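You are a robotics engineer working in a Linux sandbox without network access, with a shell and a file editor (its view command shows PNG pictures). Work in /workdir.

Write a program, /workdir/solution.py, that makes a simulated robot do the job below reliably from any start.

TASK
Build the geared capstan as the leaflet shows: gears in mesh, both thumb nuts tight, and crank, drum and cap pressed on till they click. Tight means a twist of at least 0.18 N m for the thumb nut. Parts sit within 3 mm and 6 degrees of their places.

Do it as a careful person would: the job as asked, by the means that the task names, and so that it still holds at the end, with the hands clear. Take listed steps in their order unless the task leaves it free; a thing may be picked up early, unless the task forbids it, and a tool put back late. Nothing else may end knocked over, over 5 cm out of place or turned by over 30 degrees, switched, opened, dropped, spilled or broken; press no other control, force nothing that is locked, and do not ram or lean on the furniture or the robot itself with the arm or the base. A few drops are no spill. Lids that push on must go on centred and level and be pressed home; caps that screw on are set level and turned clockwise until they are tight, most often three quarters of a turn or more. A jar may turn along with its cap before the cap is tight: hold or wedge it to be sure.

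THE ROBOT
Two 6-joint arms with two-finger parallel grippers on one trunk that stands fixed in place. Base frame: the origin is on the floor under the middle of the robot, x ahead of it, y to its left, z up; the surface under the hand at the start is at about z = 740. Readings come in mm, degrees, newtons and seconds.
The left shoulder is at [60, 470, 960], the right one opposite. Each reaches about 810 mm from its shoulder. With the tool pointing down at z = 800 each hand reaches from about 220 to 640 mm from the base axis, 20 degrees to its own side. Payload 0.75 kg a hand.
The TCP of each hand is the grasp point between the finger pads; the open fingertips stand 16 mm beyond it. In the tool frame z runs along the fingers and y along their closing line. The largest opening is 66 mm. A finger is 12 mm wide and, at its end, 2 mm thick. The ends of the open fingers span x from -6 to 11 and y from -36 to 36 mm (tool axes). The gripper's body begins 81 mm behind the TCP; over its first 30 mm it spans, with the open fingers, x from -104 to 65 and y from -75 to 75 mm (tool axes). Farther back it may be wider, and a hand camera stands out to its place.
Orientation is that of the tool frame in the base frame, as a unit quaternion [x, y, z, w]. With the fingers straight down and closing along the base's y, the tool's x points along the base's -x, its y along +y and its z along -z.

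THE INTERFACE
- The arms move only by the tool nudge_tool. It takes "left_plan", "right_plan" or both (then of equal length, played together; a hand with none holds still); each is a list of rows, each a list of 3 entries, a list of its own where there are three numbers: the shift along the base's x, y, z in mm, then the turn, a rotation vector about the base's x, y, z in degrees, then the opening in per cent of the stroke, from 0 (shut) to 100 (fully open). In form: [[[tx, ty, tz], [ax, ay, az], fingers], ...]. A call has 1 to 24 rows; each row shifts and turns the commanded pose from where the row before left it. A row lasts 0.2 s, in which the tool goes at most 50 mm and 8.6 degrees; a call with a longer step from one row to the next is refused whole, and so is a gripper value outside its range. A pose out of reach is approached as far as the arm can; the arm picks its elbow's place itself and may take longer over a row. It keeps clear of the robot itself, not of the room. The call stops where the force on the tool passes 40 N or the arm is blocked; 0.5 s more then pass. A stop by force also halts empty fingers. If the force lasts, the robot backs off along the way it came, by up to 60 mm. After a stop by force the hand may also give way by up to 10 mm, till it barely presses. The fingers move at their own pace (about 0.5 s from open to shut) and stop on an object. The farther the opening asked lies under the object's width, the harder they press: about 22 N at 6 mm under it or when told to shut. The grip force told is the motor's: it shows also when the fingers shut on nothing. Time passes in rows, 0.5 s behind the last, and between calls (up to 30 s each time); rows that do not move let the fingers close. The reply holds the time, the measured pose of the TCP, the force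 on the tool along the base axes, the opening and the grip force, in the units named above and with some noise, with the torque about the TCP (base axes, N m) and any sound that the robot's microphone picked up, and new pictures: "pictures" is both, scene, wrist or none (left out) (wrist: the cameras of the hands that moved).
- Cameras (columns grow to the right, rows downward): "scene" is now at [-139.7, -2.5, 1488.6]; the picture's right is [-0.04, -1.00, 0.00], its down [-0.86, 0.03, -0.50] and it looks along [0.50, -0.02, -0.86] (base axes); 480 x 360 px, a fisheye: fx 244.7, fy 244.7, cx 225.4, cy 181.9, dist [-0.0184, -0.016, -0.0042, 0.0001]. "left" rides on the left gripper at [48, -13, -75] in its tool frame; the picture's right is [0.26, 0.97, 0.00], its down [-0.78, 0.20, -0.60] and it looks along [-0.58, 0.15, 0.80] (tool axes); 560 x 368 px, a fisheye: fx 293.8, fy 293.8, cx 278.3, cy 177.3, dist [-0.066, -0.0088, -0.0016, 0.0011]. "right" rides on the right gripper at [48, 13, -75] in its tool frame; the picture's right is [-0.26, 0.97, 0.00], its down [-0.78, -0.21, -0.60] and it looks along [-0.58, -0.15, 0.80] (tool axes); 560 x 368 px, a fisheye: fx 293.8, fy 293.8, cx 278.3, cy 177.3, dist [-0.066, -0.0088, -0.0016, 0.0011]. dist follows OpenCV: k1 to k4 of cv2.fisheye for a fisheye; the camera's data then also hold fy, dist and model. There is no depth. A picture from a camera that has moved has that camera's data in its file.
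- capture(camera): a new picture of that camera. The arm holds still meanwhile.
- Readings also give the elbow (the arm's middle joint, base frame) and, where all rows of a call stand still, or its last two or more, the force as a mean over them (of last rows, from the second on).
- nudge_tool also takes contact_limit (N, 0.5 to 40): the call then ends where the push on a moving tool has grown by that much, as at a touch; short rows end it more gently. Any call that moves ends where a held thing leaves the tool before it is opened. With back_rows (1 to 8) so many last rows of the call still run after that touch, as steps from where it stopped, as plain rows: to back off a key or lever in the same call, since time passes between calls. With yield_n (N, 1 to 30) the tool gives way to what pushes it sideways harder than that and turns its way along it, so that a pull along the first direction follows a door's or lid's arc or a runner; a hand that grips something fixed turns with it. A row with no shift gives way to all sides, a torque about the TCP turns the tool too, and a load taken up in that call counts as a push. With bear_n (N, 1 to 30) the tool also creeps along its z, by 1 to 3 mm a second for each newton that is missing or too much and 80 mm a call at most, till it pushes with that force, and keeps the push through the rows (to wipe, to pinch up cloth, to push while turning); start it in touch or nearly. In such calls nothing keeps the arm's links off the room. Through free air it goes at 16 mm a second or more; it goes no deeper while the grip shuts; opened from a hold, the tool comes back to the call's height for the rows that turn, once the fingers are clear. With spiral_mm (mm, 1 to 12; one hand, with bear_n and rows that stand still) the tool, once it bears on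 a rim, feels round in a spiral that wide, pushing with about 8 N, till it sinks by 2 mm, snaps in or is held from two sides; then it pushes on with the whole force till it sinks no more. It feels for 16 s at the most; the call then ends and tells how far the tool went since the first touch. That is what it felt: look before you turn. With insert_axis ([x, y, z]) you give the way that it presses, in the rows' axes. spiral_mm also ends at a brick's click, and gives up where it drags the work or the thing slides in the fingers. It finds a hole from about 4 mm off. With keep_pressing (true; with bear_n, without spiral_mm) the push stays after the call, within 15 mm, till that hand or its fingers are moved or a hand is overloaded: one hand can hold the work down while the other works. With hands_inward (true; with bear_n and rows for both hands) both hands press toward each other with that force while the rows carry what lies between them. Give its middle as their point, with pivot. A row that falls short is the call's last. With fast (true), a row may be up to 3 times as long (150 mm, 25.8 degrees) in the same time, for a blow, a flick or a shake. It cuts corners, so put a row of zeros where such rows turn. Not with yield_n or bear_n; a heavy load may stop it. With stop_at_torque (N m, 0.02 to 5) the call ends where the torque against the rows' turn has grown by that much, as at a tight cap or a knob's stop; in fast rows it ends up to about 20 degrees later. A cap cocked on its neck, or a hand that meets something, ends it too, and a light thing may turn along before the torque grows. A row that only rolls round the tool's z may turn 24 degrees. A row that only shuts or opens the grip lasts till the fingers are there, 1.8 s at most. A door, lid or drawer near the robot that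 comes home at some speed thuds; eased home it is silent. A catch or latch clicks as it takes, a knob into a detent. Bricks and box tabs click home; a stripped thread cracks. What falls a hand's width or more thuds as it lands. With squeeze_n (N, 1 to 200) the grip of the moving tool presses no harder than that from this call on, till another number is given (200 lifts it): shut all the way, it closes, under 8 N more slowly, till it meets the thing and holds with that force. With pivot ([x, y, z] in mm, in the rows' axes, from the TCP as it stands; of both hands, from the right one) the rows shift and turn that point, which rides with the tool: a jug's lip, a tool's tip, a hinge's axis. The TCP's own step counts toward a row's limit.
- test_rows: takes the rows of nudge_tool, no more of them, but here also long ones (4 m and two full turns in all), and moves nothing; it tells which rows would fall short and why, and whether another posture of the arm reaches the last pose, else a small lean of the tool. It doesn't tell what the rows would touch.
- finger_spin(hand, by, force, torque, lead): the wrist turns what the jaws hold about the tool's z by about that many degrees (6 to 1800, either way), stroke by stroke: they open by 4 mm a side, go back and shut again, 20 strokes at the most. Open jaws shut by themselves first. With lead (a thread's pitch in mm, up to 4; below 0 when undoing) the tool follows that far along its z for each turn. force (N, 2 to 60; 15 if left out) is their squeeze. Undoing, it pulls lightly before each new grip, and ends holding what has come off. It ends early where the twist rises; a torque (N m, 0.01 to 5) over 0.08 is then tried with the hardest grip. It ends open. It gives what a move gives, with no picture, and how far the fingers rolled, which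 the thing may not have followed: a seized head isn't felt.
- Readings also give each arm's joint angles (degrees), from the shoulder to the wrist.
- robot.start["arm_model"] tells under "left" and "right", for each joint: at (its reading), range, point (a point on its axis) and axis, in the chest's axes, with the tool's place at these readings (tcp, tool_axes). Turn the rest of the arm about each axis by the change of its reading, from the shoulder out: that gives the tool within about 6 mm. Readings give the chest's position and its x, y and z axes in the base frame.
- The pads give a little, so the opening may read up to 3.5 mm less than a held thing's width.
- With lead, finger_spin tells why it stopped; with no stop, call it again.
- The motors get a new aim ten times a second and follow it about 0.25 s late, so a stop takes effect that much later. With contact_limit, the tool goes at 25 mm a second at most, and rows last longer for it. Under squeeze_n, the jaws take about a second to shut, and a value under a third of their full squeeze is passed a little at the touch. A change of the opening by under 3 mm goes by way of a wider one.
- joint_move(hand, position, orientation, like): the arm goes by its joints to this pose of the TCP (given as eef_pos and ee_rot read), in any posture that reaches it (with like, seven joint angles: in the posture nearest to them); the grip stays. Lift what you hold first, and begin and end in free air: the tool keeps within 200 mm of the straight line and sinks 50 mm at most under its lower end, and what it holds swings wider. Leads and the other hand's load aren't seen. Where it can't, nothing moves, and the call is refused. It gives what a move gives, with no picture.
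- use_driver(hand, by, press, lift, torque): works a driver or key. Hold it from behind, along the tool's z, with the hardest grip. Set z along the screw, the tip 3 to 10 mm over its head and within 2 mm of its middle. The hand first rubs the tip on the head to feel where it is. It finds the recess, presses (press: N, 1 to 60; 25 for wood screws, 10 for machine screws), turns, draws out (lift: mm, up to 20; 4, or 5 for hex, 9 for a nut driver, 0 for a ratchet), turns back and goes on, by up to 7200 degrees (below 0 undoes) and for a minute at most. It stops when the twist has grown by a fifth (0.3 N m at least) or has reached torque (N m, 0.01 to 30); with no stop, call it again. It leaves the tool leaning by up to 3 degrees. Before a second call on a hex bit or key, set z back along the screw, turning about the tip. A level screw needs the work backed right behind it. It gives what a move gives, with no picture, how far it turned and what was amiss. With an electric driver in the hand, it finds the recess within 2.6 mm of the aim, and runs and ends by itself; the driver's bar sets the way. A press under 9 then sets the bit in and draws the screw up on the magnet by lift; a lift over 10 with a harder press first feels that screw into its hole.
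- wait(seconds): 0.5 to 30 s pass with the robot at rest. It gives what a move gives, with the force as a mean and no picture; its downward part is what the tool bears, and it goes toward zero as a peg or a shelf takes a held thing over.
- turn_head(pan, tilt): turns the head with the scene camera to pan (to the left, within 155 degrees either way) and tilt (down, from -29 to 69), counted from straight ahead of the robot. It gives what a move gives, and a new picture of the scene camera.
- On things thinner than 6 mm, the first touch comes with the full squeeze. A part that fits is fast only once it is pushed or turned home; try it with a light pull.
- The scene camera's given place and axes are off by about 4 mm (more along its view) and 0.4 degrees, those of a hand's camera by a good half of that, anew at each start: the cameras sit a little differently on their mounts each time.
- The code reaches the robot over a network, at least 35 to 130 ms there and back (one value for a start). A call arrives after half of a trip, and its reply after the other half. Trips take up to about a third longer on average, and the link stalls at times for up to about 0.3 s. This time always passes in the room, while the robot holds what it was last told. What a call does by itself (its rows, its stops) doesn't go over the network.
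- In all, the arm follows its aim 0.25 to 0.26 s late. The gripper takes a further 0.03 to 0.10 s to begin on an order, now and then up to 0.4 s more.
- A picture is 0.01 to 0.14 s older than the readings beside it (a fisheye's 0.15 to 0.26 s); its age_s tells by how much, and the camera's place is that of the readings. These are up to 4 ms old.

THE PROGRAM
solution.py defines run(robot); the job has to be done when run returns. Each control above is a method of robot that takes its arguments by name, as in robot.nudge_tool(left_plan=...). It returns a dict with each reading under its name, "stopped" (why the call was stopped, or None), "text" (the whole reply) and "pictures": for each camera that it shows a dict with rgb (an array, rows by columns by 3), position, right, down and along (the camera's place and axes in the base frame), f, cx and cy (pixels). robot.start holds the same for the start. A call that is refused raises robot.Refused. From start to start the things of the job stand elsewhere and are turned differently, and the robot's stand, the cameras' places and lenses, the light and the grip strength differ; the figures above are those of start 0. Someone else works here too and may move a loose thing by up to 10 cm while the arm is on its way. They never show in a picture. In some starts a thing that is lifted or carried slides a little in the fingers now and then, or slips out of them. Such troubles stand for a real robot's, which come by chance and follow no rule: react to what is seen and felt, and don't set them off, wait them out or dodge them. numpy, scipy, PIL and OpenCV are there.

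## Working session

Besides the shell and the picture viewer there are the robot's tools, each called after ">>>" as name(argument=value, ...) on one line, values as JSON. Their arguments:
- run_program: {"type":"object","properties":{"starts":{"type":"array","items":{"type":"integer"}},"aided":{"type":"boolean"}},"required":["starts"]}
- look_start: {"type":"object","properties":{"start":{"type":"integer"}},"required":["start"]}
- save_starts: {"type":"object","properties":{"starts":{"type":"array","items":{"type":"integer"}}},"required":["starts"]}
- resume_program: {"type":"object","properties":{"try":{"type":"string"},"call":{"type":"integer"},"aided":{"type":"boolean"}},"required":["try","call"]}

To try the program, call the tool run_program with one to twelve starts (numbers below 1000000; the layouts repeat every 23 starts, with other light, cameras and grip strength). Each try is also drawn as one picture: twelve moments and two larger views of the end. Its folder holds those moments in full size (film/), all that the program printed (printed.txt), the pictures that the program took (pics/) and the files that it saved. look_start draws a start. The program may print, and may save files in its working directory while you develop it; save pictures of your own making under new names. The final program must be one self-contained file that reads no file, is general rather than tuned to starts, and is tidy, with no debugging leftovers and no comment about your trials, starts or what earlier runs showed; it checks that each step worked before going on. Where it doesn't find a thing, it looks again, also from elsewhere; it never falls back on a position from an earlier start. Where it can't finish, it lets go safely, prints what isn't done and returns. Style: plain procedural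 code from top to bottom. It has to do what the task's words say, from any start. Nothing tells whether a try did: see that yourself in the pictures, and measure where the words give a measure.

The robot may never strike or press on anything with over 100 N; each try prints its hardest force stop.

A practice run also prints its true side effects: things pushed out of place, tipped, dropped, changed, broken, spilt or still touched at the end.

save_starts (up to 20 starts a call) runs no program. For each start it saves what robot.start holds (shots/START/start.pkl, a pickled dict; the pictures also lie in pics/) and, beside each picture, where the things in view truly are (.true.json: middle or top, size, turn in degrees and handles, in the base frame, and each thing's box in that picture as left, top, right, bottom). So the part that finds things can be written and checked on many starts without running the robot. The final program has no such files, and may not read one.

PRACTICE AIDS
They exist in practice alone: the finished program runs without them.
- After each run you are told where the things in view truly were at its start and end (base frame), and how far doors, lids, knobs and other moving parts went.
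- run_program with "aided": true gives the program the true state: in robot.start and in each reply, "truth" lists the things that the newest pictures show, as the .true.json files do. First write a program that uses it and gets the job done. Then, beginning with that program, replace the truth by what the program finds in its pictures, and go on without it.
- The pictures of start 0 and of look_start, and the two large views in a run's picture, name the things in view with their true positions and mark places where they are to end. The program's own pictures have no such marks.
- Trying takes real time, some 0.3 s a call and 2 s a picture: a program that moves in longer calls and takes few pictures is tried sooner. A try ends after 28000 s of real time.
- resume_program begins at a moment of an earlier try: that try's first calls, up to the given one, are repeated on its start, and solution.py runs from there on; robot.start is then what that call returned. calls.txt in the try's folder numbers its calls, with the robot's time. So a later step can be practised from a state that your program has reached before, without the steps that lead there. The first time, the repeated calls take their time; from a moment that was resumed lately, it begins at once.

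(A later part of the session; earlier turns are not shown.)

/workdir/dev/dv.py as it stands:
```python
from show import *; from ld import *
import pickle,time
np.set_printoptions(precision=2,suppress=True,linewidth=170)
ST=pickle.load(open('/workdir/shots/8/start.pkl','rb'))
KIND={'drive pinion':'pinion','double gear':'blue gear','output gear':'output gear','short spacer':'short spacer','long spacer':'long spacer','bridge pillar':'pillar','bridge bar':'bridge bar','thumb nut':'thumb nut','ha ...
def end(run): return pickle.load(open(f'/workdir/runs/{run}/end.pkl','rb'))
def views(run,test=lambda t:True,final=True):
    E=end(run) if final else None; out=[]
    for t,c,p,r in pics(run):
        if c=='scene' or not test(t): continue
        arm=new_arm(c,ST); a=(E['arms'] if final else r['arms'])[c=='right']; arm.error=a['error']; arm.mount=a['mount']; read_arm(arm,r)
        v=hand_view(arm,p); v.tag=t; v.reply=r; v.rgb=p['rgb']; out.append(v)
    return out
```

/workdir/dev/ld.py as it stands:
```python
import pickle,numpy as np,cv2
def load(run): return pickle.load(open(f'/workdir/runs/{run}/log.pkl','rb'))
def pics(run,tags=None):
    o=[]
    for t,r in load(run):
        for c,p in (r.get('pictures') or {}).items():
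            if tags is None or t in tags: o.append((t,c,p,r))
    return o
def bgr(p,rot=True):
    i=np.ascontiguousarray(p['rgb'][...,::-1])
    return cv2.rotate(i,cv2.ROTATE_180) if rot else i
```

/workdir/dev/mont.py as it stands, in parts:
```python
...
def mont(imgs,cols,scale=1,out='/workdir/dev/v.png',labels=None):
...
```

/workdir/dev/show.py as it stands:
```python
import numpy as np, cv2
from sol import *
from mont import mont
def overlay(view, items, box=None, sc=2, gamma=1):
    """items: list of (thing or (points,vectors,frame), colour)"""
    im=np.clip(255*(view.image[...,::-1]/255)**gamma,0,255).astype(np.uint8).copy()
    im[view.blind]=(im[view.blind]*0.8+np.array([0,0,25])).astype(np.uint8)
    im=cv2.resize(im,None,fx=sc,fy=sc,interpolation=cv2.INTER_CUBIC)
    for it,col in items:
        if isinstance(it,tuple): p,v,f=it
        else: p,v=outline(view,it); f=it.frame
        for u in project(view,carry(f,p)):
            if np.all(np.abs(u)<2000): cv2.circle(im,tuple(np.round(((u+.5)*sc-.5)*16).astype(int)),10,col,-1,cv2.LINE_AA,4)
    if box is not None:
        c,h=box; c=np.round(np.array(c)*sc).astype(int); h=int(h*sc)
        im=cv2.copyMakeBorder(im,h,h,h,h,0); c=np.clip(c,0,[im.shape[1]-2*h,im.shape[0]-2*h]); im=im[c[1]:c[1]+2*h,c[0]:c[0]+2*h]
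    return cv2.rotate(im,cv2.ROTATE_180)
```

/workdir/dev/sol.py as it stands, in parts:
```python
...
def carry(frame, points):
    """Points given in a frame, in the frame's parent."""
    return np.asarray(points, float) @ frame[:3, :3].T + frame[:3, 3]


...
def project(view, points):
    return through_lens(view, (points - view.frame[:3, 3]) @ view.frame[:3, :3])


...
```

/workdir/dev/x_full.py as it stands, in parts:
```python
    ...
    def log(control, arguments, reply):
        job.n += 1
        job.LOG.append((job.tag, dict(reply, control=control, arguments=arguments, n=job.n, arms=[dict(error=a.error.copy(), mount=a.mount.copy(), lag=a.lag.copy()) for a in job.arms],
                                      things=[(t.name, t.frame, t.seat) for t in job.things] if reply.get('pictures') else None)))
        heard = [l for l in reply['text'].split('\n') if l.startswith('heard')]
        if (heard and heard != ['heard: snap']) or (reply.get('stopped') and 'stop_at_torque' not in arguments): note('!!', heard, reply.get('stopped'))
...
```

View /workdir/start0/pics/000_scene.png

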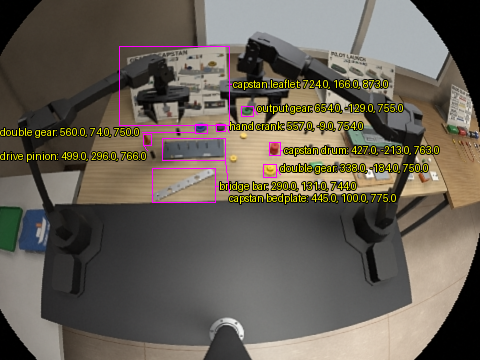

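```bash
cd /workdir/dev; python3 - <<'E'
from ld import *
import glob,os
for run in ['023_start24','023_start29','023_start34','021_start0','020_start0']:
    if not os.path.exists(f'../runs/{run}/log.pkl'): continue
    L=load(run); print(run)
    last=None
    for t,r in L:
        if r.get('truth'):
            nuts=[(tuple(x['centre']),x['yaw'],x['tilt']) for x in r['truth'] if x['name']=='thumb nut' and x['centre'][2]>780]
            ref=[x['yaw'] for x in r['truth'] if x['name'] in('bridge bar',) and x['centre'][2]>780]
            if nuts and nuts!=last: print('  ',r['n'],t,nuts,ref); last=nuts
E
```

```text
023_start24
   341 thumb nut [((271.0, -67.0, 840.0), 154.0, 4)] [-98.0]
   357 thumb nut [((447.0, 222.0, 839.0), 29.0, 0)] [-98.0]
   359 thumb nut [((447.0, 222.0, 824.0), 28.0, 0)] [-98.0]
   360 thumb nut [((446.0, 223.0, 820.0), 28.0, 0)] [-98.0]
   361 thumb nut [((446.0, 223.0, 821.0), 29.0, 1)] [-98.0]
   362 thumb nut [((447.0, 222.0, 823.0), 29.0, 0)] [-98.0]
   363 thumb nut [((447.0, 224.0, 817.0), 28.0, 0)] [-98.0]
   364 thumb nut [((446.0, 222.0, 816.0), 29.0, 1)] [-98.0]
   365 thumb nut [((447.0, 221.0, 808.0), 29.0, 0)] [-98.0]
   366 thumb nut [((447.0, 221.0, 808.0), -50.0, 0)] [-98.0]
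   372 thumb nut [((447.0, 221.0, 807.0), 127.0, 0)] [-98.0]
   378 thumb nut [((447.0, 221.0, 807.0), -56.0, 0)] [-98.0]
   379 thumb nut [((447.0, 221.0, 807.0), -57.0, 0)] [-98.0]
   384 thumb nut [((448.0, 221.0, 807.0), -56.0, 0)] [-98.0]
   385 thumb nut [((448.0, 221.0, 806.0), 120.0, 0)] [-98.0]
   390 thumb nut [((448.0, 221.0, 806.0), -65.0, 0)] [-98.0]
   394 thumb nut [((447.0, 221.0, 806.0), -65.0, 0)] [-98.0]
   395 thumb nut [((447.0, 221.0, 805.0), 110.0, 0)] [-98.0]
   396 thumb nut [((448.0, 221.0, 805.0), 110.0, 0)] [-98.0]
   400 thumb nut [((447.0, 221.0, 805.0), 110.0, 0)] [-98.0]
   401 thumb nut [((447.0, 221.0, 805.0), -73.0, 0)] [-98.0]
   407 thumb nut [((448.0, 221.0, 805.0), -73.0, 0)] [-98.0]
   408 thumb nut [((448.0, 221.0, 804.0), 105.0, 0)] [-98.0]
   409 thumb nut [((448.0, 221.0, 804.0), 104.0, 0)] [-98.0]
   413 thumb nut [((448.0, 221.0, 804.0), 105.0, 0)] [-98.0]
   414 thumb nut [((448.0, 221.0, 804.0), -78.0, 0)] [-98.0]
   419 thumb nut [((447.0, 221.0, 804.0), -78.0, 0)] [-98.0]
   420 thumb nut [((447.0, 221.0, 803.0), 99.0, 0)] [-98.0]
   426 thumb nut [((447.0, 221.0, 803.0), -85.0, 0)] [-98.0]
   433 thumb nut [((444.0, 222.0, 802.0), 91.0, 0)] [-97.0]
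   439 thumb nut [((447.0, 222.0, 802.0), 92.0, 0)] [-98.0]
   440 thumb nut [((447.0, 222.0, 802.0), 8.0, 0)] [-98.0]
   447 thumb nut [((450.0, 222.0, 802.0), 5.0, 0)] [-99.0]
   453 thumb nut [((448.0, 222.0, 802.0), 6.0, 0)] [-98.0]
   454 thumb nut [((448.0, 222.0, 802.0), 4.0, 0)] [-98.0]
   461 thumb nut [((451.0, 222.0, 802.0), 1.0, 0)] [-99.0]
   462 thumb nut [((451.0, 222.0, 802.0), 0.0, 0)] [-99.0]
   467 thumb nut [((449.0, 223.0, 802.0), 1.0, 0)] [-98.0]
   468 thumb nut [((454.0, 222.0, 802.0), -1.0, 0)] [-100.0]
   474 thumb nut [((451.0, 223.0, 802.0), 0.0, 0)] [-99.0]
   475 thumb nut [((451.0, 223.0, 802.0), -4.0, 0)] [-99.0]
   481 thumb nut [((449.0, 224.0, 802.0), -4.0, 0)] [-99.0]
   482 thumb nut [((459.0, 223.0, 802.0), -7.0, 0)] [-101.0]
   514 thumb nut [((459.0, 223.0, 802.0), -7.0, 0), ((422.0, 24.0, 839.0), -143.0, 3)] [-101.0]
   515 thumb nut [((459.0, 223.0, 802.0), -7.0, 0), ((422.0, 25.0, 838.0), -143.0, 3)] [-101.0]
   516 thumb nut [((459.0, 223.0, 802.0), -7.0, 0), ((420.0, 26.0, 823.0), -146.0, 4)] [-101.0]
   517 thumb nut [((459.0, 223.0, 802.0), -7.0, 0), ((420.0, 28.0, 822.0), -146.0, 4)] [-101.0]
   518 thumb nut [((459.0, 223.0, 802.0), -7.0, 0), ((419.0, 30.0, 817.0), -146.0, 4)] [-101.0]
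   519 thumb nut [((459.0, 223.0, 802.0), -7.0, 0), ((420.0, 29.0, 816.0), -146.0, 4)] [-101.0]
   520 thumb nut [((459.0, 223.0, 802.0), -7.0, 0), ((420.0, 28.0, 813.0), -146.0, 4)] [-101.0]
   521 thumb nut [((459.0, 223.0, 802.0), -7.0, 0), ((420.0, 27.0, 808.0), -146.0, 0)] [-101.0]
   522 thumb nut [((459.0, 223.0, 802.0), -7.0, 0), ((418.0, 27.0, 808.0), 120.0, 0)] [-102.0]
   527 thumb nut [((459.0, 223.0, 802.0), -7.0, 0), ((420.0, 27.0, 808.0), 122.0, 0)] [-101.0]
   528 thumb nut [((459.0, 223.0, 802.0), -7.0, 0), ((420.0, 27.0, 807.0), -61.0, 0)] [-101.0]
   533 thumb nut [((459.0, 223.0, 802.0), -7.0, 0), ((420.0, 27.0, 807.0), -60.0, 0)] [-101.0]
   534 thumb nut [((459.0, 223.0, 802.0), -7.0, 0), ((420.0, 27.0, 807.0), 116.0, 0)] [-101.0]
   538 thumb nut [((459.0, 223.0, 802.0), -6.0, 0), ((420.0, 26.0, 807.0), 117.0, 0)] [-101.0]
   539 thumb nut [((459.0, 223.0, 802.0), -6.0, 0), ((420.0, 26.0, 806.0), -65.0, 0)] [-101.0]
   545 thumb nut [((459.0, 223.0, 802.0), -6.0, 0), ((420.0, 26.0, 806.0), 112.0, 0)] [-101.0]
   549 thumb nut [((459.0, 223.0, 802.0), -6.0, 0), ((420.0, 26.0, 805.0), -72.0, 0)] [-101.0]
   555 thumb nut [((459.0, 223.0, 802.0), -6.0, 0), ((421.0, 26.0, 805.0), -72.0, 0)] [-101.0]
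   556 thumb nut [((459.0, 223.0, 802.0), -6.0, 0), ((420.0, 26.0, 805.0), 104.0, 0)] [-101.0]
   563 thumb nut [((459.0, 223.0, 802.0), -7.0, 0), ((419.0, 27.0, 804.0), -81.0, 0)] [-102.0]
   568 thumb nut [((459.0, 223.0, 802.0), -7.0, 0), ((419.0, 26.0, 804.0), -81.0, 0)] [-102.0]
   569 thumb nut [((459.0, 223.0, 802.0), -7.0, 0), ((419.0, 27.0, 804.0), 94.0, 0)] [-102.0]
   575 thumb nut [((459.0, 222.0, 802.0), -7.0, 0), ((419.0, 26.0, 804.0), 94.0, 0)] [-102.0]
   576 thumb nut [((459.0, 222.0, 802.0), -7.0, 0), ((419.0, 26.0, 803.0), -91.0, 0)] [-102.0]
   582 thumb nut [((459.0, 222.0, 802.0), -7.0, 0), ((419.0, 26.0, 803.0), -89.0, 0)] [-102.0]
   583 thumb nut [((459.0, 222.0, 802.0), -7.0, 0), ((419.0, 26.0, 803.0), 87.0, 0)] [-102.0]
   589 thumb nut [((459.0, 222.0, 802.0), -6.0, 0), ((420.0, 26.0, 803.0), 90.0, 0)] [-102.0]
   590 thumb nut [((459.0, 222.0, 802.0), -6.0, 0), ((420.0, 26.0, 802.0), -93.0, 0)] [-102.0]
   594 thumb nut [((459.0, 222.0, 802.0), -6.0, 0), ((420.0, 26.0, 802.0), -92.0, 0)] [-102.0]
   595 thumb nut [((459.0, 222.0, 802.0), -6.0, 0), ((420.0, 26.0, 802.0), -167.0, 0)] [-102.0]
   602 thumb nut [((459.0, 222.0, 802.0), -6.0, 0), ((420.0, 26.0, 802.0), -170.0, 0)] [-101.0]
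   608 thumb nut [((458.0, 222.0, 802.0), -7.0, 0), ((419.0, 26.0, 802.0), -171.0, 0)] [-102.0]
   615 thumb nut [((458.0, 222.0, 802.0), -6.0, 0), ((420.0, 26.0, 802.0), -171.0, 0)] [-102.0]
   622 thumb nut [((458.0, 221.0, 802.0), -6.0, 0), ((421.0, 25.0, 802.0), -171.0, 0)] [-101.0]
   636 thumb nut [((458.0, 221.0, 802.0), -6.0, 0), ((421.0, 24.0, 802.0), -171.0, 0)] [-101.0]
   637 thumb nut [((458.0, 222.0, 802.0), -11.0, 0), ((403.0, 30.0, 802.0), -177.0, 0)] [-106.0]
   643 thumb nut [((458.0, 222.0, 802.0), -11.0, 0), ((404.0, 29.0, 802.0), -177.0, 0)] [-106.0]
023_start29
   374 thumb nut [((549.0, 313.0, 838.0), -5.0, 1)] [-97.0]
   375 thumb nut [((549.0, 313.0, 837.0), -5.0, 1)] [-97.0]
   376 thumb nut [((545.0, 308.0, 822.0), -5.0, 1)] [-97.0]
   377 thumb nut [((544.0, 309.0, 820.0), -5.0, 1)] [-97.0]
   378 thumb nut [((544.0, 309.0, 816.0), -5.0, 1)] [-97.0]
   379 thumb nut [((544.0, 309.0, 808.0), -5.0, 0)] [-97.0]
   380 thumb nut [((544.0, 309.0, 808.0), -76.0, 0)] [-97.0]
   384 thumb nut [((544.0, 309.0, 807.0), 100.0, 0)] [-97.0]
   390 thumb nut [((544.0, 309.0, 807.0), -85.0, 0)] [-97.0]
   396 thumb nut [((545.0, 309.0, 807.0), -85.0, 0)] [-97.0]
   397 thumb nut [((545.0, 309.0, 806.0), 90.0, 0)] [-97.0]
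   404 thumb nut [((545.0, 309.0, 806.0), -93.0, 0)] [-97.0]
   411 thumb nut [((545.0, 309.0, 805.0), 84.0, 0)] [-97.0]
   417 thumb nut [((545.0, 309.0, 805.0), -99.0, 0)] [-97.0]
   423 thumb nut [((546.0, 309.0, 805.0), -98.0, 0)] [-98.0]
   424 thumb nut [((546.0, 309.0, 804.0), 79.0, 0)] [-98.0]
   431 thumb nut [((545.0, 309.0, 804.0), -105.0, 0)] [-97.0]
   438 thumb nut [((545.0, 309.0, 803.0), 72.0, 0)] [-98.0]
   439 thumb nut [((545.0, 309.0, 803.0), 71.0, 0)] [-98.0]
   444 thumb nut [((544.0, 310.0, 803.0), 71.0, 0)] [-97.0]
   445 thumb nut [((544.0, 310.0, 803.0), -113.0, 0)] [-97.0]
   450 thumb nut [((545.0, 310.0, 803.0), -114.0, 0)] [-97.0]
   451 thumb nut [((545.0, 310.0, 802.0), 60.0, 0)] [-97.0]
   457 thumb nut [((545.0, 310.0, 802.0), -25.0, 0)] [-98.0]
   464 thumb nut [((545.0, 310.0, 802.0), -38.0, 0)] [-98.0]
   471 thumb nut [((546.0, 310.0, 802.0), -40.0, 0)] [-98.0]
   517 thumb nut [((518.0, 111.0, 835.0), 167.0, 0), ((546.0, 310.0, 802.0), -40.0, 0)] [-98.0]
   518 thumb nut [((518.0, 111.0, 835.0), 167.0, 1)] [-98.0]
   519 thumb nut [((520.0, 111.0, 823.0), 167.0, 3)] [-98.0]
   520 thumb nut [((518.0, 114.0, 820.0), 167.0, 3)] [-98.0]
   521 thumb nut [((519.0, 112.0, 822.0), 167.0, 3)] [-98.0]
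   522 thumb nut [((517.0, 113.0, 818.0), 167.0, 3)] [-98.0]
   523 thumb nut [((518.0, 112.0, 821.0), 167.0, 3)] [-98.0]
   524 thumb nut [((518.0, 113.0, 816.0), 167.0, 3)] [-98.0]
   525 thumb nut [((518.0, 112.0, 811.0), 167.0, 3)] [-98.0]
   526 thumb nut [((518.0, 112.0, 808.0), 166.0, 0)] [-98.0]
   527 thumb nut [((518.0, 112.0, 808.0), 76.0, 0)] [-98.0]
   534 thumb nut [((517.0, 112.0, 807.0), -109.0, 0)] [-98.0]
   540 thumb nut [((518.0, 112.0, 807.0), -109.0, 0)] [-98.0]
   541 thumb nut [((517.0, 112.0, 807.0), 68.0, 0)] [-99.0]
   547 thumb nut [((517.0, 112.0, 807.0), 69.0, 0)] [-98.0]
   548 thumb nut [((517.0, 112.0, 806.0), -114.0, 0)] [-98.0]
   553 thumb nut [((517.0, 112.0, 806.0), -113.0, 0)] [-98.0]
   554 thumb nut [((517.0, 112.0, 806.0), 64.0, 0)] [-98.0]
   559 thumb nut [((518.0, 112.0, 806.0), 65.0, 0)] [-98.0]
   560 thumb nut [((518.0, 111.0, 805.0), -117.0, 0)] [-98.0]
   561 thumb nut [((518.0, 112.0, 805.0), -117.0, 0)] [-98.0]
   564 thumb nut [((518.0, 111.0, 805.0), -116.0, 0)] [-98.0]
   565 thumb nut [((517.0, 111.0, 805.0), 60.0, 0)] [-98.0]
   566 thumb nut [((517.0, 112.0, 805.0), 60.0, 0)] [-98.0]
   571 thumb nut [((518.0, 111.0, 805.0), 61.0, 0)] [-98.0]
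   572 thumb nut [((518.0, 111.0, 804.0), -123.0, 0)] [-98.0]
   576 thumb nut [((519.0, 111.0, 804.0), -123.0, 0)] [-98.0]
   577 thumb nut [((518.0, 111.0, 804.0), 53.0, 0)] [-98.0]
   584 thumb nut [((518.0, 111.0, 803.0), -132.0, 0)] [-98.0]
   591 thumb nut [((518.0, 111.0, 803.0), 43.0, 0)] [-98.0]
   598 thumb nut [((518.0, 111.0, 802.0), -142.0, 0)] [-98.0]
   602 thumb nut [((518.0, 111.0, 802.0), -141.0, 0)] [-98.0]
   603 thumb nut [((518.0, 111.0, 802.0), 140.0, 0)] [-98.0]
   609 thumb nut [((516.0, 112.0, 802.0), 140.0, 0)] [-99.0]
   610 thumb nut [((516.0, 112.0, 802.0), 136.0, 0)] [-99.0]
   616 thumb nut [((519.0, 111.0, 802.0), 137.0, 0)] [-98.0]
   617 thumb nut [((519.0, 111.0, 802.0), 136.0, 0)] [-98.0]
   623 thumb nut [((517.0, 111.0, 802.0), 136.0, 0)] [-98.0]
   624 thumb nut [((504.0, 113.0, 802.0), 132.0, 0)] [-102.0]
   630 thumb nut [((509.0, 111.0, 802.0), 133.0, 0)] [-101.0]
   637 thumb nut [((515.0, 109.0, 802.0), 135.0, 0)] [-99.0]
   644 thumb nut [((518.0, 108.0, 802.0), 135.0, 0)] [-98.0]
   645 thumb nut [((511.0, 108.0, 802.0), 133.0, 0)] [-100.0]
   650 thumb nut [((514.0, 106.0, 802.0), 134.0, 0)] [-99.0]
   657 thumb nut [((515.0, 106.0, 802.0), 134.0, 0)] [-99.0]
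   658 thumb nut [((510.0, 106.0, 802.0), 133.0, 0)] [-100.0]
   664 thumb nut [((511.0, 106.0, 802.0), 133.0, 0)] [-100.0]
   665 thumb nut [((510.0, 105.0, 802.0), 133.0, 0)] [-100.0]
   669 thumb nut [((510.0, 105.0, 802.0), 133.0, 0), ((545.0, 302.0, 802.0), -42.0, 0)] [-100.0]
   671 crank [((510.0, 105.0, 802.0), 133.0, 0)] [-100.0]
   694 crank [((510.0, 105.0, 802.0), 133.0, 0), ((545.0, 302.0, 802.0), -42.0, 0)] [-100.0]
   727 drum [((510.0, 105.0, 802.0), 133.0, 0)] [-100.0]
   774 cap [((510.0, 105.0, 802.0), 133.0, 0), ((545.0, 302.0, 802.0), -42.0, 0)] [-100.0]
   778 cap [((510.0, 105.0, 802.0), 133.0, 0)] [-100.0]
   782 cap [((511.0, 106.0, 802.0), 138.0, 0)] [-98.0]
023_start34
   365 thumb nut [((500.0, 228.0, 843.0), -29.0, 0)] [-105.0]
   366 thumb nut [((500.0, 228.0, 842.0), -29.0, 0)] [-105.0]
   367 thumb nut [((501.0, 227.0, 822.0), -29.0, 0)] [-105.0]
   368 thumb nut [((499.0, 227.0, 821.0), -29.0, 1)] [-105.0]
   369 thumb nut [((497.0, 228.0, 822.0), -29.0, 1)] [-105.0]
   370 thumb nut [((502.0, 228.0, 822.0), -29.0, 0)] [-105.0]
   371 thumb nut [((499.0, 226.0, 822.0), -30.0, 1)] [-105.0]
   372 thumb nut [((499.0, 228.0, 816.0), -29.0, 1)] [-105.0]
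   373 thumb nut [((499.0, 226.0, 808.0), -29.0, 0)] [-105.0]
   374 thumb nut [((499.0, 226.0, 808.0), -103.0, 0)] [-105.0]
   379 thumb nut [((499.0, 226.0, 808.0), -102.0, 0)] [-105.0]
   380 thumb nut [((499.0, 226.0, 807.0), 75.0, 0)] [-105.0]
   386 thumb nut [((499.0, 226.0, 807.0), 77.0, 0)] [-105.0]
   387 thumb nut [((498.0, 227.0, 807.0), -104.0, 0)] [-105.0]
   392 thumb nut [((499.0, 227.0, 807.0), -101.0, 0)] [-105.0]
   393 thumb nut [((499.0, 227.0, 806.0), 77.0, 0)] [-105.0]
   398 thumb nut [((500.0, 226.0, 806.0), 78.0, 0)] [-105.0]
   399 thumb nut [((500.0, 226.0, 806.0), -105.0, 0)] [-105.0]
   405 thumb nut [((500.0, 226.0, 806.0), -104.0, 0)] [-105.0]
   406 thumb nut [((500.0, 226.0, 805.0), 73.0, 0)] [-105.0]
   410 thumb nut [((499.0, 227.0, 805.0), 74.0, 0)] [-105.0]
   411 thumb nut [((499.0, 227.0, 805.0), -105.0, 0)] [-105.0]
   414 thumb nut [((500.0, 227.0, 805.0), -105.0, 0)] [-105.0]
   415 thumb nut [((500.0, 227.0, 804.0), 75.0, 0)] [-105.0]
   416 thumb nut [((500.0, 227.0, 804.0), 74.0, 0)] [-105.0]
   421 thumb nut [((500.0, 227.0, 804.0), 76.0, 0)] [-105.0]
   422 thumb nut [((500.0, 227.0, 804.0), -105.0, 0)] [-105.0]
   429 thumb nut [((500.0, 227.0, 803.0), 75.0, 0)] [-105.0]
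   435 thumb nut [((500.0, 227.0, 803.0), -106.0, 0)] [-105.0]
   441 thumb nut [((500.0, 227.0, 803.0), -105.0, 0)] [-105.0]
   442 thumb nut [((500.0, 227.0, 802.0), 74.0, 0)] [-105.0]
   448 thumb nut [((500.0, 227.0, 802.0), -49.0, 0)] [-105.0]
   455 thumb nut [((503.0, 226.0, 802.0), -53.0, 0)] [-106.0]
   461 thumb nut [((501.0, 227.0, 802.0), -52.0, 0)] [-105.0]
   462 thumb nut [((501.0, 227.0, 802.0), -53.0, 0)] [-105.0]
   463 thumb nut [((501.0, 227.0, 802.0), -52.0, 0)] [-105.0]
   468 thumb nut [((500.0, 228.0, 802.0), -52.0, 0)] [-105.0]
   469 thumb nut [((503.0, 228.0, 802.0), -54.0, 0)] [-106.0]
   475 thumb nut [((502.0, 228.0, 802.0), -53.0, 0)] [-106.0]
   476 thumb nut [((502.0, 228.0, 802.0), -54.0, 0)] [-106.0]
   483 thumb nut [((503.0, 228.0, 802.0), -60.0, 0)] [-106.0]
   490 thumb nut [((503.0, 228.0, 802.0), -61.0, 0)] [-106.0]
   491 thumb nut [((503.0, 228.0, 802.0), -60.0, 0)] [-106.0]
   519 thumb nut [((503.0, 228.0, 802.0), -60.0, 0), ((452.0, 38.0, 838.0), -141.0, 0)] [-106.0]
   520 thumb nut [((452.0, 38.0, 837.0), -141.0, 0)] [-106.0]
   521 thumb nut [((447.0, 35.0, 823.0), -142.0, 1)] [-106.0]
   522 thumb nut [((447.0, 37.0, 823.0), -142.0, 1)] [-106.0]
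   523 thumb nut [((448.0, 39.0, 819.0), -142.0, 1)] [-106.0]
   524 thumb nut [((449.0, 36.0, 822.0), -142.0, 2)] [-106.0]
   525 thumb nut [((448.0, 36.0, 821.0), -142.0, 1)] [-106.0]
   526 thumb nut [((448.0, 37.0, 816.0), -141.0, 1)] [-106.0]
   527 thumb nut [((448.0, 36.0, 810.0), -141.0, 2)] [-106.0]
   528 thumb nut [((446.0, 37.0, 808.0), 125.0, 0)] [-107.0]
   529 thumb nut [((445.0, 37.0, 808.0), 125.0, 0)] [-107.0]
   534 thumb nut [((448.0, 35.0, 808.0), 125.0, 0)] [-106.0]
   535 thumb nut [((448.0, 35.0, 807.0), -59.0, 0)] [-106.0]
   536 thumb nut [((448.0, 35.0, 807.0), -60.0, 0)] [-106.0]
   540 thumb nut [((448.0, 35.0, 807.0), 117.0, 0)] [-106.0]
   545 thumb nut [((448.0, 35.0, 807.0), 118.0, 0)] [-106.0]
   546 thumb nut [((448.0, 35.0, 806.0), -64.0, 0)] [-106.0]
   549 thumb nut [((448.0, 35.0, 806.0), -62.0, 0)] [-106.0]
   550 thumb nut [((447.0, 35.0, 806.0), 116.0, 0)] [-106.0]
   556 thumb nut [((447.0, 35.0, 806.0), 118.0, 0)] [-106.0]
   557 thumb nut [((446.0, 35.0, 805.0), -64.0, 0)] [-106.0]
   562 thumb nut [((447.0, 35.0, 805.0), -62.0, 0)] [-106.0]
   563 thumb nut [((446.0, 35.0, 805.0), 117.0, 0)] [-106.0]
   569 thumb nut [((446.0, 35.0, 805.0), 118.0, 0)] [-107.0]
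   570 thumb nut [((445.0, 35.0, 804.0), -64.0, 0)] [-107.0]
   574 thumb nut [((447.0, 35.0, 804.0), -61.0, 0)] [-106.0]
   575 thumb nut [((447.0, 35.0, 804.0), 117.0, 0)] [-106.0]
   580 thumb nut [((446.0, 35.0, 803.0), -63.0, 0)] [-106.0]
   586 thumb nut [((448.0, 34.0, 803.0), -60.0, 0)] [-106.0]
   587 thumb nut [((448.0, 34.0, 803.0), 117.0, 0)] [-106.0]
   588 thumb nut [((448.0, 34.0, 803.0), 116.0, 0)] [-106.0]
   590 thumb nut [((447.0, 34.0, 803.0), 119.0, 0)] [-106.0]
   591 thumb nut [((446.0, 35.0, 802.0), -64.0, 0)] [-106.0]
   597 thumb nut [((447.0, 34.0, 802.0), -61.0, 0)] [-106.0]
   598 thumb nut [((447.0, 34.0, 802.0), 160.0, 0)] [-106.0]
   604 thumb nut [((447.0, 34.0, 802.0), 159.0, 0)] [-106.0]
   611 thumb nut [((444.0, 35.0, 802.0), 158.0, 0)] [-107.0]
   612 thumb nut [((443.0, 35.0, 802.0), 158.0, 0)] [-107.0]
   616 thumb nut [((445.0, 34.0, 802.0), 158.0, 0)] [-107.0]
   623 thumb nut [((448.0, 32.0, 802.0), 159.0, 0)] [-106.0]
   624 thumb nut [((445.0, 33.0, 802.0), 158.0, 0)] [-107.0]
   625 thumb nut [((444.0, 33.0, 802.0), 158.0, 0)] [-107.0]
   630 thumb nut [((445.0, 33.0, 802.0), 158.0, 0)] [-107.0]
   631 thumb nut [((440.0, 33.0, 802.0), 156.0, 0)] [-108.0]
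   637 thumb nut [((441.0, 33.0, 802.0), 157.0, 0)] [-108.0]
   638 thumb nut [((440.0, 33.0, 802.0), 157.0, 0)] [-108.0]
   644 thumb nut [((443.0, 31.0, 802.0), 157.0, 0)] [-107.0]
   645 thumb nut [((441.0, 31.0, 802.0), 157.0, 0)] [-107.0]
   649 thumb nut [((501.0, 222.0, 802.0), -61.0, 0), ((441.0, 31.0, 802.0), 157.0, 0)] [-107.0]
   674 crank [((441.0, 31.0, 802.0), 157.0, 0)] [-107.0]
   683 crank [((501.0, 222.0, 802.0), -61.0, 0), ((441.0, 31.0, 802.0), 157.0, 0)] [-107.0]
   715 drum [((441.0, 31.0, 802.0), 157.0, 0)] [-107.0]
   754 cap [((501.0, 222.0, 802.0), -61.0, 0), ((441.0, 31.0, 802.0), 157.0, 0)] [-107.0]
021_start0
   345 thumb nut [((443.0, 207.0, 802.0), -17.0, 0)] [-100.0]
   346 thumb nut [((443.0, 207.0, 803.0), 91.0, 0)] [-100.0]
   347 thumb nut [((443.0, 207.0, 803.0), 170.0, 0)] [-100.0]
   351 thumb nut [((443.0, 207.0, 803.0), 171.0, 0)] [-100.0]
   353 thumb nut [((443.0, 207.0, 802.0), -18.0, 0)] [-100.0]
   354 thumb nut [((443.0, 207.0, 802.0), -50.0, 0)] [-100.0]
   363 thumb nut [((443.0, 207.0, 802.0), -52.0, 0)] [-100.0]
   364 thumb nut [((443.0, 207.0, 802.0), -55.0, 0)] [-100.0]
   365 thumb nut [((443.0, 207.0, 802.0), -57.0, 0)] [-100.0]
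   367 thumb nut [((443.0, 207.0, 802.0), -60.0, 0)] [-100.0]
   368 thumb nut [((443.0, 207.0, 802.0), -62.0, 0)] [-100.0]
   369 thumb nut [((443.0, 207.0, 802.0), -64.0, 0)] [-100.0]
   371 thumb nut [((443.0, 207.0, 802.0), -67.0, 0)] [-100.0]
   372 thumb nut [((443.0, 207.0, 802.0), -69.0, 0)] [-100.0]
   373 thumb nut [((443.0, 207.0, 802.0), -72.0, 0)] [-100.0]
   375 thumb nut [((443.0, 207.0, 802.0), -74.0, 0)] [-100.0]
   376 thumb nut [((443.0, 207.0, 802.0), -77.0, 0)] [-100.0]
   377 thumb nut [((443.0, 207.0, 802.0), -79.0, 0)] [-100.0]
   379 thumb nut [((443.0, 207.0, 802.0), -82.0, 0)] [-100.0]
   380 thumb nut [((443.0, 207.0, 802.0), -84.0, 0)] [-100.0]
   381 thumb nut [((443.0, 207.0, 802.0), -87.0, 0)] [-100.0]
   383 thumb nut [((443.0, 207.0, 802.0), -89.0, 0)] [-100.0]
   384 thumb nut [((443.0, 207.0, 802.0), -92.0, 0)] [-100.0]
   385 thumb nut [((443.0, 207.0, 802.0), -94.0, 0)] [-100.0]
   387 thumb nut [((443.0, 207.0, 802.0), -97.0, 0)] [-100.0]
   388 thumb nut [((443.0, 207.0, 802.0), -100.0, 0)] [-100.0]
   389 thumb nut [((443.0, 207.0, 802.0), -102.0, 0)] [-100.0]
   391 thumb nut [((443.0, 207.0, 802.0), -104.0, 0)] [-100.0]
   392 thumb nut [((443.0, 207.0, 802.0), -107.0, 0)] [-100.0]
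   393 thumb nut [((443.0, 207.0, 802.0), -109.0, 0)] [-100.0]
   395 thumb nut [((443.0, 207.0, 802.0), -112.0, 0)] [-100.0]
   396 thumb nut [((443.0, 207.0, 802.0), -115.0, 0)] [-100.0]
   397 thumb nut [((443.0, 207.0, 802.0), -117.0, 0)] [-100.0]
   399 thumb nut [((443.0, 207.0, 802.0), -120.0, 0)] [-100.0]
   400 thumb nut [((443.0, 207.0, 802.0), -122.0, 0)] [-100.0]
   401 thumb nut [((443.0, 207.0, 802.0), -124.0, 0)] [-100.0]
   403 thumb nut [((443.0, 207.0, 802.0), -127.0, 0)] [-100.0]
   404 thumb nut [((443.0, 207.0, 802.0), -129.0, 0)] [-100.0]
   405 thumb nut [((444.0, 207.0, 802.0), -132.0, 0)] [-100.0]
   407 thumb nut [((444.0, 207.0, 802.0), -134.0, 0)] [-100.0]
   408 thumb nut [((444.0, 207.0, 802.0), -136.0, 0)] [-100.0]
   409 thumb nut [((444.0, 207.0, 802.0), -139.0, 0)] [-100.0]
   411 thumb nut [((444.0, 207.0, 802.0), -140.0, 0)] [-100.0]
   412 thumb nut [((444.0, 207.0, 802.0), -143.0, 0)] [-100.0]
   417 thumb nut [((444.0, 207.0, 802.0), -144.0, 0)] [-100.0]
   419 thumb nut [((443.0, 207.0, 802.0), -146.0, 0)] [-100.0]
   420 thumb nut [((443.0, 207.0, 802.0), -148.0, 0)] [-100.0]
   421 thumb nut [((443.0, 207.0, 802.0), -150.0, 0)] [-100.0]
020_start0
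   345 thumb nut [((443.0, 207.0, 802.0), -17.0, 0)] [-100.0]
   346 thumb nut [((443.0, 207.0, 802.0), 57.0, 0)] [-100.0]
   347 thumb nut [((443.0, 207.0, 803.0), 112.0, 0)] [-100.0]
   348 thumb nut [((443.0, 207.0, 803.0), 113.0, 0)] [-100.0]
   349 thumb nut [((443.0, 207.0, 803.0), 116.0, 0)] [-100.0]
   354 thumb nut [((443.0, 207.0, 802.0), 25.0, 0)] [-100.0]
   356 thumb nut [((443.0, 207.0, 802.0), 14.0, 0)] [-100.0]
   358 thumb nut [((443.0, 207.0, 802.0), 4.0, 0)] [-100.0]
   360 thumb nut [((443.0, 207.0, 802.0), -5.0, 0)] [-100.0]
   362 thumb nut [((443.0, 207.0, 802.0), -14.0, 0)] [-100.0]
   364 thumb nut [((443.0, 207.0, 802.0), -23.0, 0)] [-100.0]
   366 thumb nut [((443.0, 207.0, 802.0), -33.0, 0)] [-100.0]
   368 thumb nut [((443.0, 207.0, 802.0), -42.0, 0)] [-100.0]
   370 thumb nut [((443.0, 207.0, 802.0), -51.0, 0)] [-100.0]
   372 thumb nut [((443.0, 207.0, 802.0), -60.0, 0)] [-100.0]
   374 thumb nut [((443.0, 207.0, 802.0), -69.0, 0)] [-100.0]
   376 thumb nut [((443.0, 207.0, 802.0), -77.0, 0)] [-100.0]
   385 thumb nut [((443.0, 207.0, 802.0), 23.0, 0)] [-100.0]
   391 thumb nut [((443.0, 207.0, 802.0), -155.0, 0)] [-100.0]
   401 thumb nut [((443.0, 207.0, 802.0), -160.0, 0)] [-100.0]
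   410 thumb nut [((443.0, 207.0, 802.0), -159.0, 0)] [-100.0]
   411 thumb nut [((443.0, 207.0, 802.0), -161.0, 0)] [-100.0]
```

```bash
cd /workdir; grep -n '^\[\(59[0-9]\|6[0-9][0-9]\|7[0-9][0-9]\)\]' runs/023_start34/notes.txt | cut -c1-230; echo; grep -n '^\[\(59[0-9]\|6[0-4][0-9]\)\]' runs/023_start24/notes.txt | cut -c1-230; echo;  grep -n '^\[7[4-9][0-9]\]' runs/023_start29/notes.txt | cut -c1-230
```

```text
229:[591] stroke 2109.07 183.53 [-0.24, -0.08, 0.16] [8.3, -10.7, -0.5] 24.4 [  -3.12 -103.41   57.86]  []
230:[598] stroke 2292.04 182.97 [-0.07, -0.02, 0.32] [8.0, -10.9, -2.3] 25.1 [  -0.95 -102.46   59.24]  []
231:[604] stroke 2319.46 27.42 [0.07, 0.14, -0.22] [12.0, -12.0, 2.6] 24.4 [  4.61 -97.82  58.22] stopped in row 5 (left hand): the torque grew by the amount  []
232:[611] stroke 2375.13 55.68 [-0.08, -0.05, 0.1] [0.7, -0.2, -7.0] 23.0 [   6.95 -100.81   59.82]  []
233:[617] stroke 2404.21 29.08 [0.11, 0.16, -0.18] [13.9, -14.0, 3.4] 24.4 [  3.16 -98.65  58.06] stopped in row 5 (left hand): the torque grew by the amount  []
234:[624] stroke 2460.44 56.23 [-0.21, -0.19, 0.08] [-0.8, 1.9, -0.5] 23.2 [   7.88 -102.22   62.04]  []
235:[631] stroke 2491.77 31.33 [0.12, 0.08, -0.12] [9.5, -10.7, 0.3] 0.0 [  9.58 -91.64  56.99] stopped in row 6 (left hand): the held thing left the tool;  []
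236:[638] stroke 2518.33 26.56 [0.07, 0.09, -0.11] [10.6, -10.2, 1.0] 0.0 [  9.26 -92.04  60.89] stopped in row 5 (left hand): the held thing left the tool;  []
237:[645] stroke 2540.17 21.84 [0.11, 0.04, -0.13] [12.3, -12.5, 0.8] 0.0 [  9.97 -91.6   59.1 ] stopped in row 5 (left hand): the held thing left the tool;  []
238:[649] ===== crank 1136.5
239:[649] checkpoint
240:[652] hover crank 0.97 0.89 [-1.7   1.77  1.05]
241:[659] at grasp crank 0.92 0.81 [0.19 0.03 0.09] [ 0.75  0.42 -0.21 -0.   -0.16  0.43]
242:[660] width 38.6
243:[663] held crank 0.93 [ 0.03  0.23  1.3  -0.27 -0.89 -0.68]
244:[668] set down crank [311.61 -12.05 740.8 ] 0.16 5
245:[674] hover crank 0.96 0.93 [-0.59 -1.1   1.3 ]
246:[679] at grasp crank 0.94 0.89 [-0.09 -0.24  0.39] [-0.11 -1.37  0.69 -0.22  0.21  0.61]
247:[680] width 39.1
248:[683] held crank 0.92 [ 0.51 -0.02 -0.54 -0.17 -0.08  0.47]
249:[683] plate 0.88 389.79 [-4.48 -3.4   0.24 -0.39  0.24 -1.76]
250:[686] checkpoint
251:[687] seek t 1195.8 [-1.09 52.85 62.85] F [1.4, -2.3, 4.6] M [0.14, 0.08, 0.06] w 39.1  []
252:[688] seek t 1198.4 [-1.98 53.34 58.97] F [-3.0, 1.0, 0.8] M [-0.08, -0.28, -0.05] w 39.1  []
253:[689] press t 1201.0 [-0.75 52.64 56.35] F [7.2, -6.7, 7.0] M [0.0, -0.21, -0.07] w 39.1  ['heard: snap']
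254:[693] ===== drum 1204.8
255:[693] checkpoint
256:[696] hover drum 0.96 0.95 [ 2.05 -0.38  0.54]
257:[703] at grasp drum 0.89 0.87 [-0.22  0.08  0.35] [ 0.95 -1.35 -0.16  0.29 -0.02  0.08]
258:[704] width 32.4
259:[707] held drum 0.83 [-0.04 -0.14 -0.18  0.78  0.13  1.93]
260:[709] set down drum [311.41 -10.38 740.69] 0.23 1.5
261:[715] hover drum 0.91 0.9 [-0.4  -0.94  1.28]
262:[718] at grasp drum 0.91 0.9 [-0.55 -0.4   0.54] [ 0.99  0.36 -0.14  0.13  0.15 -0.05]
263:[719] width 30.8
264:[722] held drum 0.75 [ 0.28 -0.11 -0.35 -0.13  0.11 -1.49]
265:[722] plate 1.0 197.88 [ 0.36 -0.33 -0.33 -0.06  0.    0.11]
266:[723] checkpoint
267:[724] seek t 1257.3 [ -0.52 -54.34  62.41] F [-0.2, -0.7, 3.5] M [0.06, 0.0, 0.07] w 30.8  []
268:[725] seek t 1259.8 [ -0.61 -54.46  57.63] F [2.9, -4.2, 1.4] M [-0.23, -0.24, 0.09] w 30.6  ['heard: snap']
269:[726] press t 1260.8 [ -0.54 -54.33  57.03] F [5.0, -6.1, 9.1] M [0.14, -0.06, 0.07] w 30.6  []
270:[730] ===== cap 1265.0
271:[730] checkpoint
272:[732] hover cap 0.34 0.27 [-9.87  2.97 -0.16]
273:[734] hover cap 0.31 0.23 [-0.39 -0.09  0.01]
274:[738] at grasp cap 0.4 0.3 [ 2.48  0.48 -0.36] [ 0.46 -0.51 -0.72 -0.14 -0.25  0.25]
275:[739] width 20.9
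276:[743] held cap 0.91 [ 4.28 -0.3  -4.21  0.16  2.    0.96]
277:[743] plate 1.0 243.13 [-0.08 -0.61  0.2  -0.05 -0.04  0.02]
278:[748] checkpoint
279:[749] seek t 1293.1 [ -1.65 -52.65 100.11] F [-7.1, 6.7, 5.0] M [0.04, -0.13, -0.12] w 20.9  []
280:[750] press t 1295.7 [ -0.62 -51.85  97.99] F [9.5, -9.4, 10.2] M [0.03, -0.2, 0.08] w 20.7  ['heard: snap']

235:[590] stroke 2112.45 183.8 [-0.16, -0.21, 0.13] [11.1, -15.1, -2.1] 24.6 [  -1.12 -102.25   55.04]  []
236:[595] stroke 2192.81 80.36 [-0.02, 0.09, -0.29] [2.2, -2.5, -0.6] 24.6 [   0.19 -100.77   57.66] stopped in row 11 (left hand): the torque grew by the amount []
237:[602] stroke 2248.44 55.63 [-0.28, -0.11, 0.27] [-14.1, 16.8, 5.3] 23.4 [  -8.37 -101.45   59.79]  []
238:[609] stroke 2250.92 2.48 [-0.07, -0.03, -0.26] [2.5, -0.8, 0.0] 25.0 [ -0.03 -99.35  58.22] stopped in row 3 (left hand): the torque grew by the amount  []
239:[616] stroke 2306.65 55.73 [-0.05, -0.05, 0.35] [-14.0, 18.2, -0.6] 24.6 [   0.05 -101.     62.22]  []
240:[623] stroke 2312.33 5.68 [-0.13, -0.03, -0.22] [6.0, -6.7, 2.2] 25.0 [  2.47 -99.39  58.45] stopped in row 3 (left hand): the torque grew by the amount  []
241:[630] stroke 2368.01 55.68 [0.18, 0.17, 0.29] [-6.3, 8.9, 1.6] 24.6 [   1.5  -101.68   65.62]  []
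242:[637] stroke 2487.48 119.47 [0.04, 0.11, -0.05] [-1.5, 2.6, -0.5] 0.0 [  -4.93 -116.41   62.03] stopped in row 17 (left hand): the held thing left the tool; []
243:[643] !! [] stopped in row 1 (left hand): the force on the tool passed its limit at 40 N (the readings are from after the stop); the commanded pose is now the measured one
244:[643] TROUBLE the fingers have lost the thumb nut

276:[740] seek t 1336.4 [  0.26 -53.79  57.07] F [9.9, -7.8, 4.2] M [-0.18, -0.01, -0.07] w 32.2  ['heard: snap', 'stops so far: 1, the hardest at 40 N']
277:[741] press t 1337.4 [  0.04 -53.73  56.87] F [-9.6, 5.7, 7.3] M [-0.11, -0.24, -0.02] w 32.2  ['stops so far: 1, the hardest at 40 N']
278:[745] ===== cap 1342.2
279:[745] checkpoint
280:[749] hover cap 0.47 0.42 [12.37  4.84 -0.44]
281:[751] hover cap 0.49 0.44 [-0.53 -0.11  0.21]
282:[758] at grasp cap 0.39 0.12 [1.12 0.04 0.32] [ 0.54  0.34  2.29  0.45 -0.09 -0.12]
283:[759] width 20.6
284:[762] held cap 0.62 [-0.11  0.48 -1.33 -0.03  1.27  4.76]
285:[764] set down cap [409.99  58.83 739.68] 0.05 1.5
286:[771] hover cap 0.43 0.34 [-1.34 -2.78  0.05]
287:[774] at grasp cap 0.24 0.16 [ 1.61 -0.4  -0.07] [ 0.49 -0.05 -0.76 -0.05 -0.07  0.17]
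288:[775] width 21.0
289:[778] held cap 0.2 [ 0.79 -0.09 -0.53  0.01  0.24 -0.02]
290:[778] plate 0.94 227.85 [ 0.15  0.   -0.26 -0.01 -0.   -0.12]
291:[779] checkpoint
292:[780] seek t 1404.0 [  0.27 -54.31 103.8 ] F [3.8, -3.3, 9.0] M [0.19, 0.1, 0.08] w 21.0  ['stops so far: 1, the hardest at 40 N']
293:[781] seek t 1406.6 [ -0.11 -52.81 103.46] F [7.6, -4.8, 10.6] M [0.02, 0.06, -0.05] w 21.0  ['stops so far: 1, the hardest at 40 N']
294:[782] seek t 1409.2 [ -1.25 -54.23 102.86] F [5.0, -2.5, 10.4] M [0.08, -0.12, -0.11] w 21.0  ['stops so far: 1, the hardest at 40 N']
295:[783] seek t 1411.8 [ -0.66 -50.58  99.6 ] F [-1.4, 1.6, 6.4] M [-0.07, -0.04, -0.03] w 20.9  ['stops so far: 1, the hardest at 40 N']
296:[784] press t 1414.4 [ -1.71 -47.5   98.08] F [1.3, -0.1, 9.7] M [0.08, -0.05, 0.11] w 20.8  ['stops so far: 1, the hardest at 40 N']
297:[785] press t 1417.2 [ -3.23 -44.19  96.41] F [1.2, 0.2, 10.2] M [0.12, 0.06, 0.07] w 20.8  ['stops so far: 1, the hardest at 40 N']
298:[786] press t 1419.9 [ -2.72 -41.66  95.46] F [0.5, 2.7, 13.0] M [-0.09, -0.19, -0.02] w 20.8  ['stops so far: 1, the hardest at 40 N']
299:[787] press t 1422.5 [ -1.48 -40.24  94.9 ] F [2.8, 0.2, 16.6] M [-0.17, -0.22, 0.01] w 20.8  ['stops so far: 1, the hardest at 40 N']
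300:[787] TROUBLE the cap does not click
```

```bash
cd /workdir/dev; cat > cap1.py <<'E'
from dv import *
ims=[];lab=[]
for run in ['023_start29','023_start34']:
    for v in views(run,lambda t:t=='cap',final=False):
        caps=[x for x in v.reply['things'] if x[0]=='cap']
        th=Record(name='cap',frame=caps[0][1])
        c=project(v,carry(th.frame,[0,0,6]))
        ims.append(overlay(v,[],(c,75),2)); lab.append(f"{run[-2:]} {v.reply['n']}")
mont(ims,5,labels=lab)
E
python3 cap1.py
```

```text
(no output)
```

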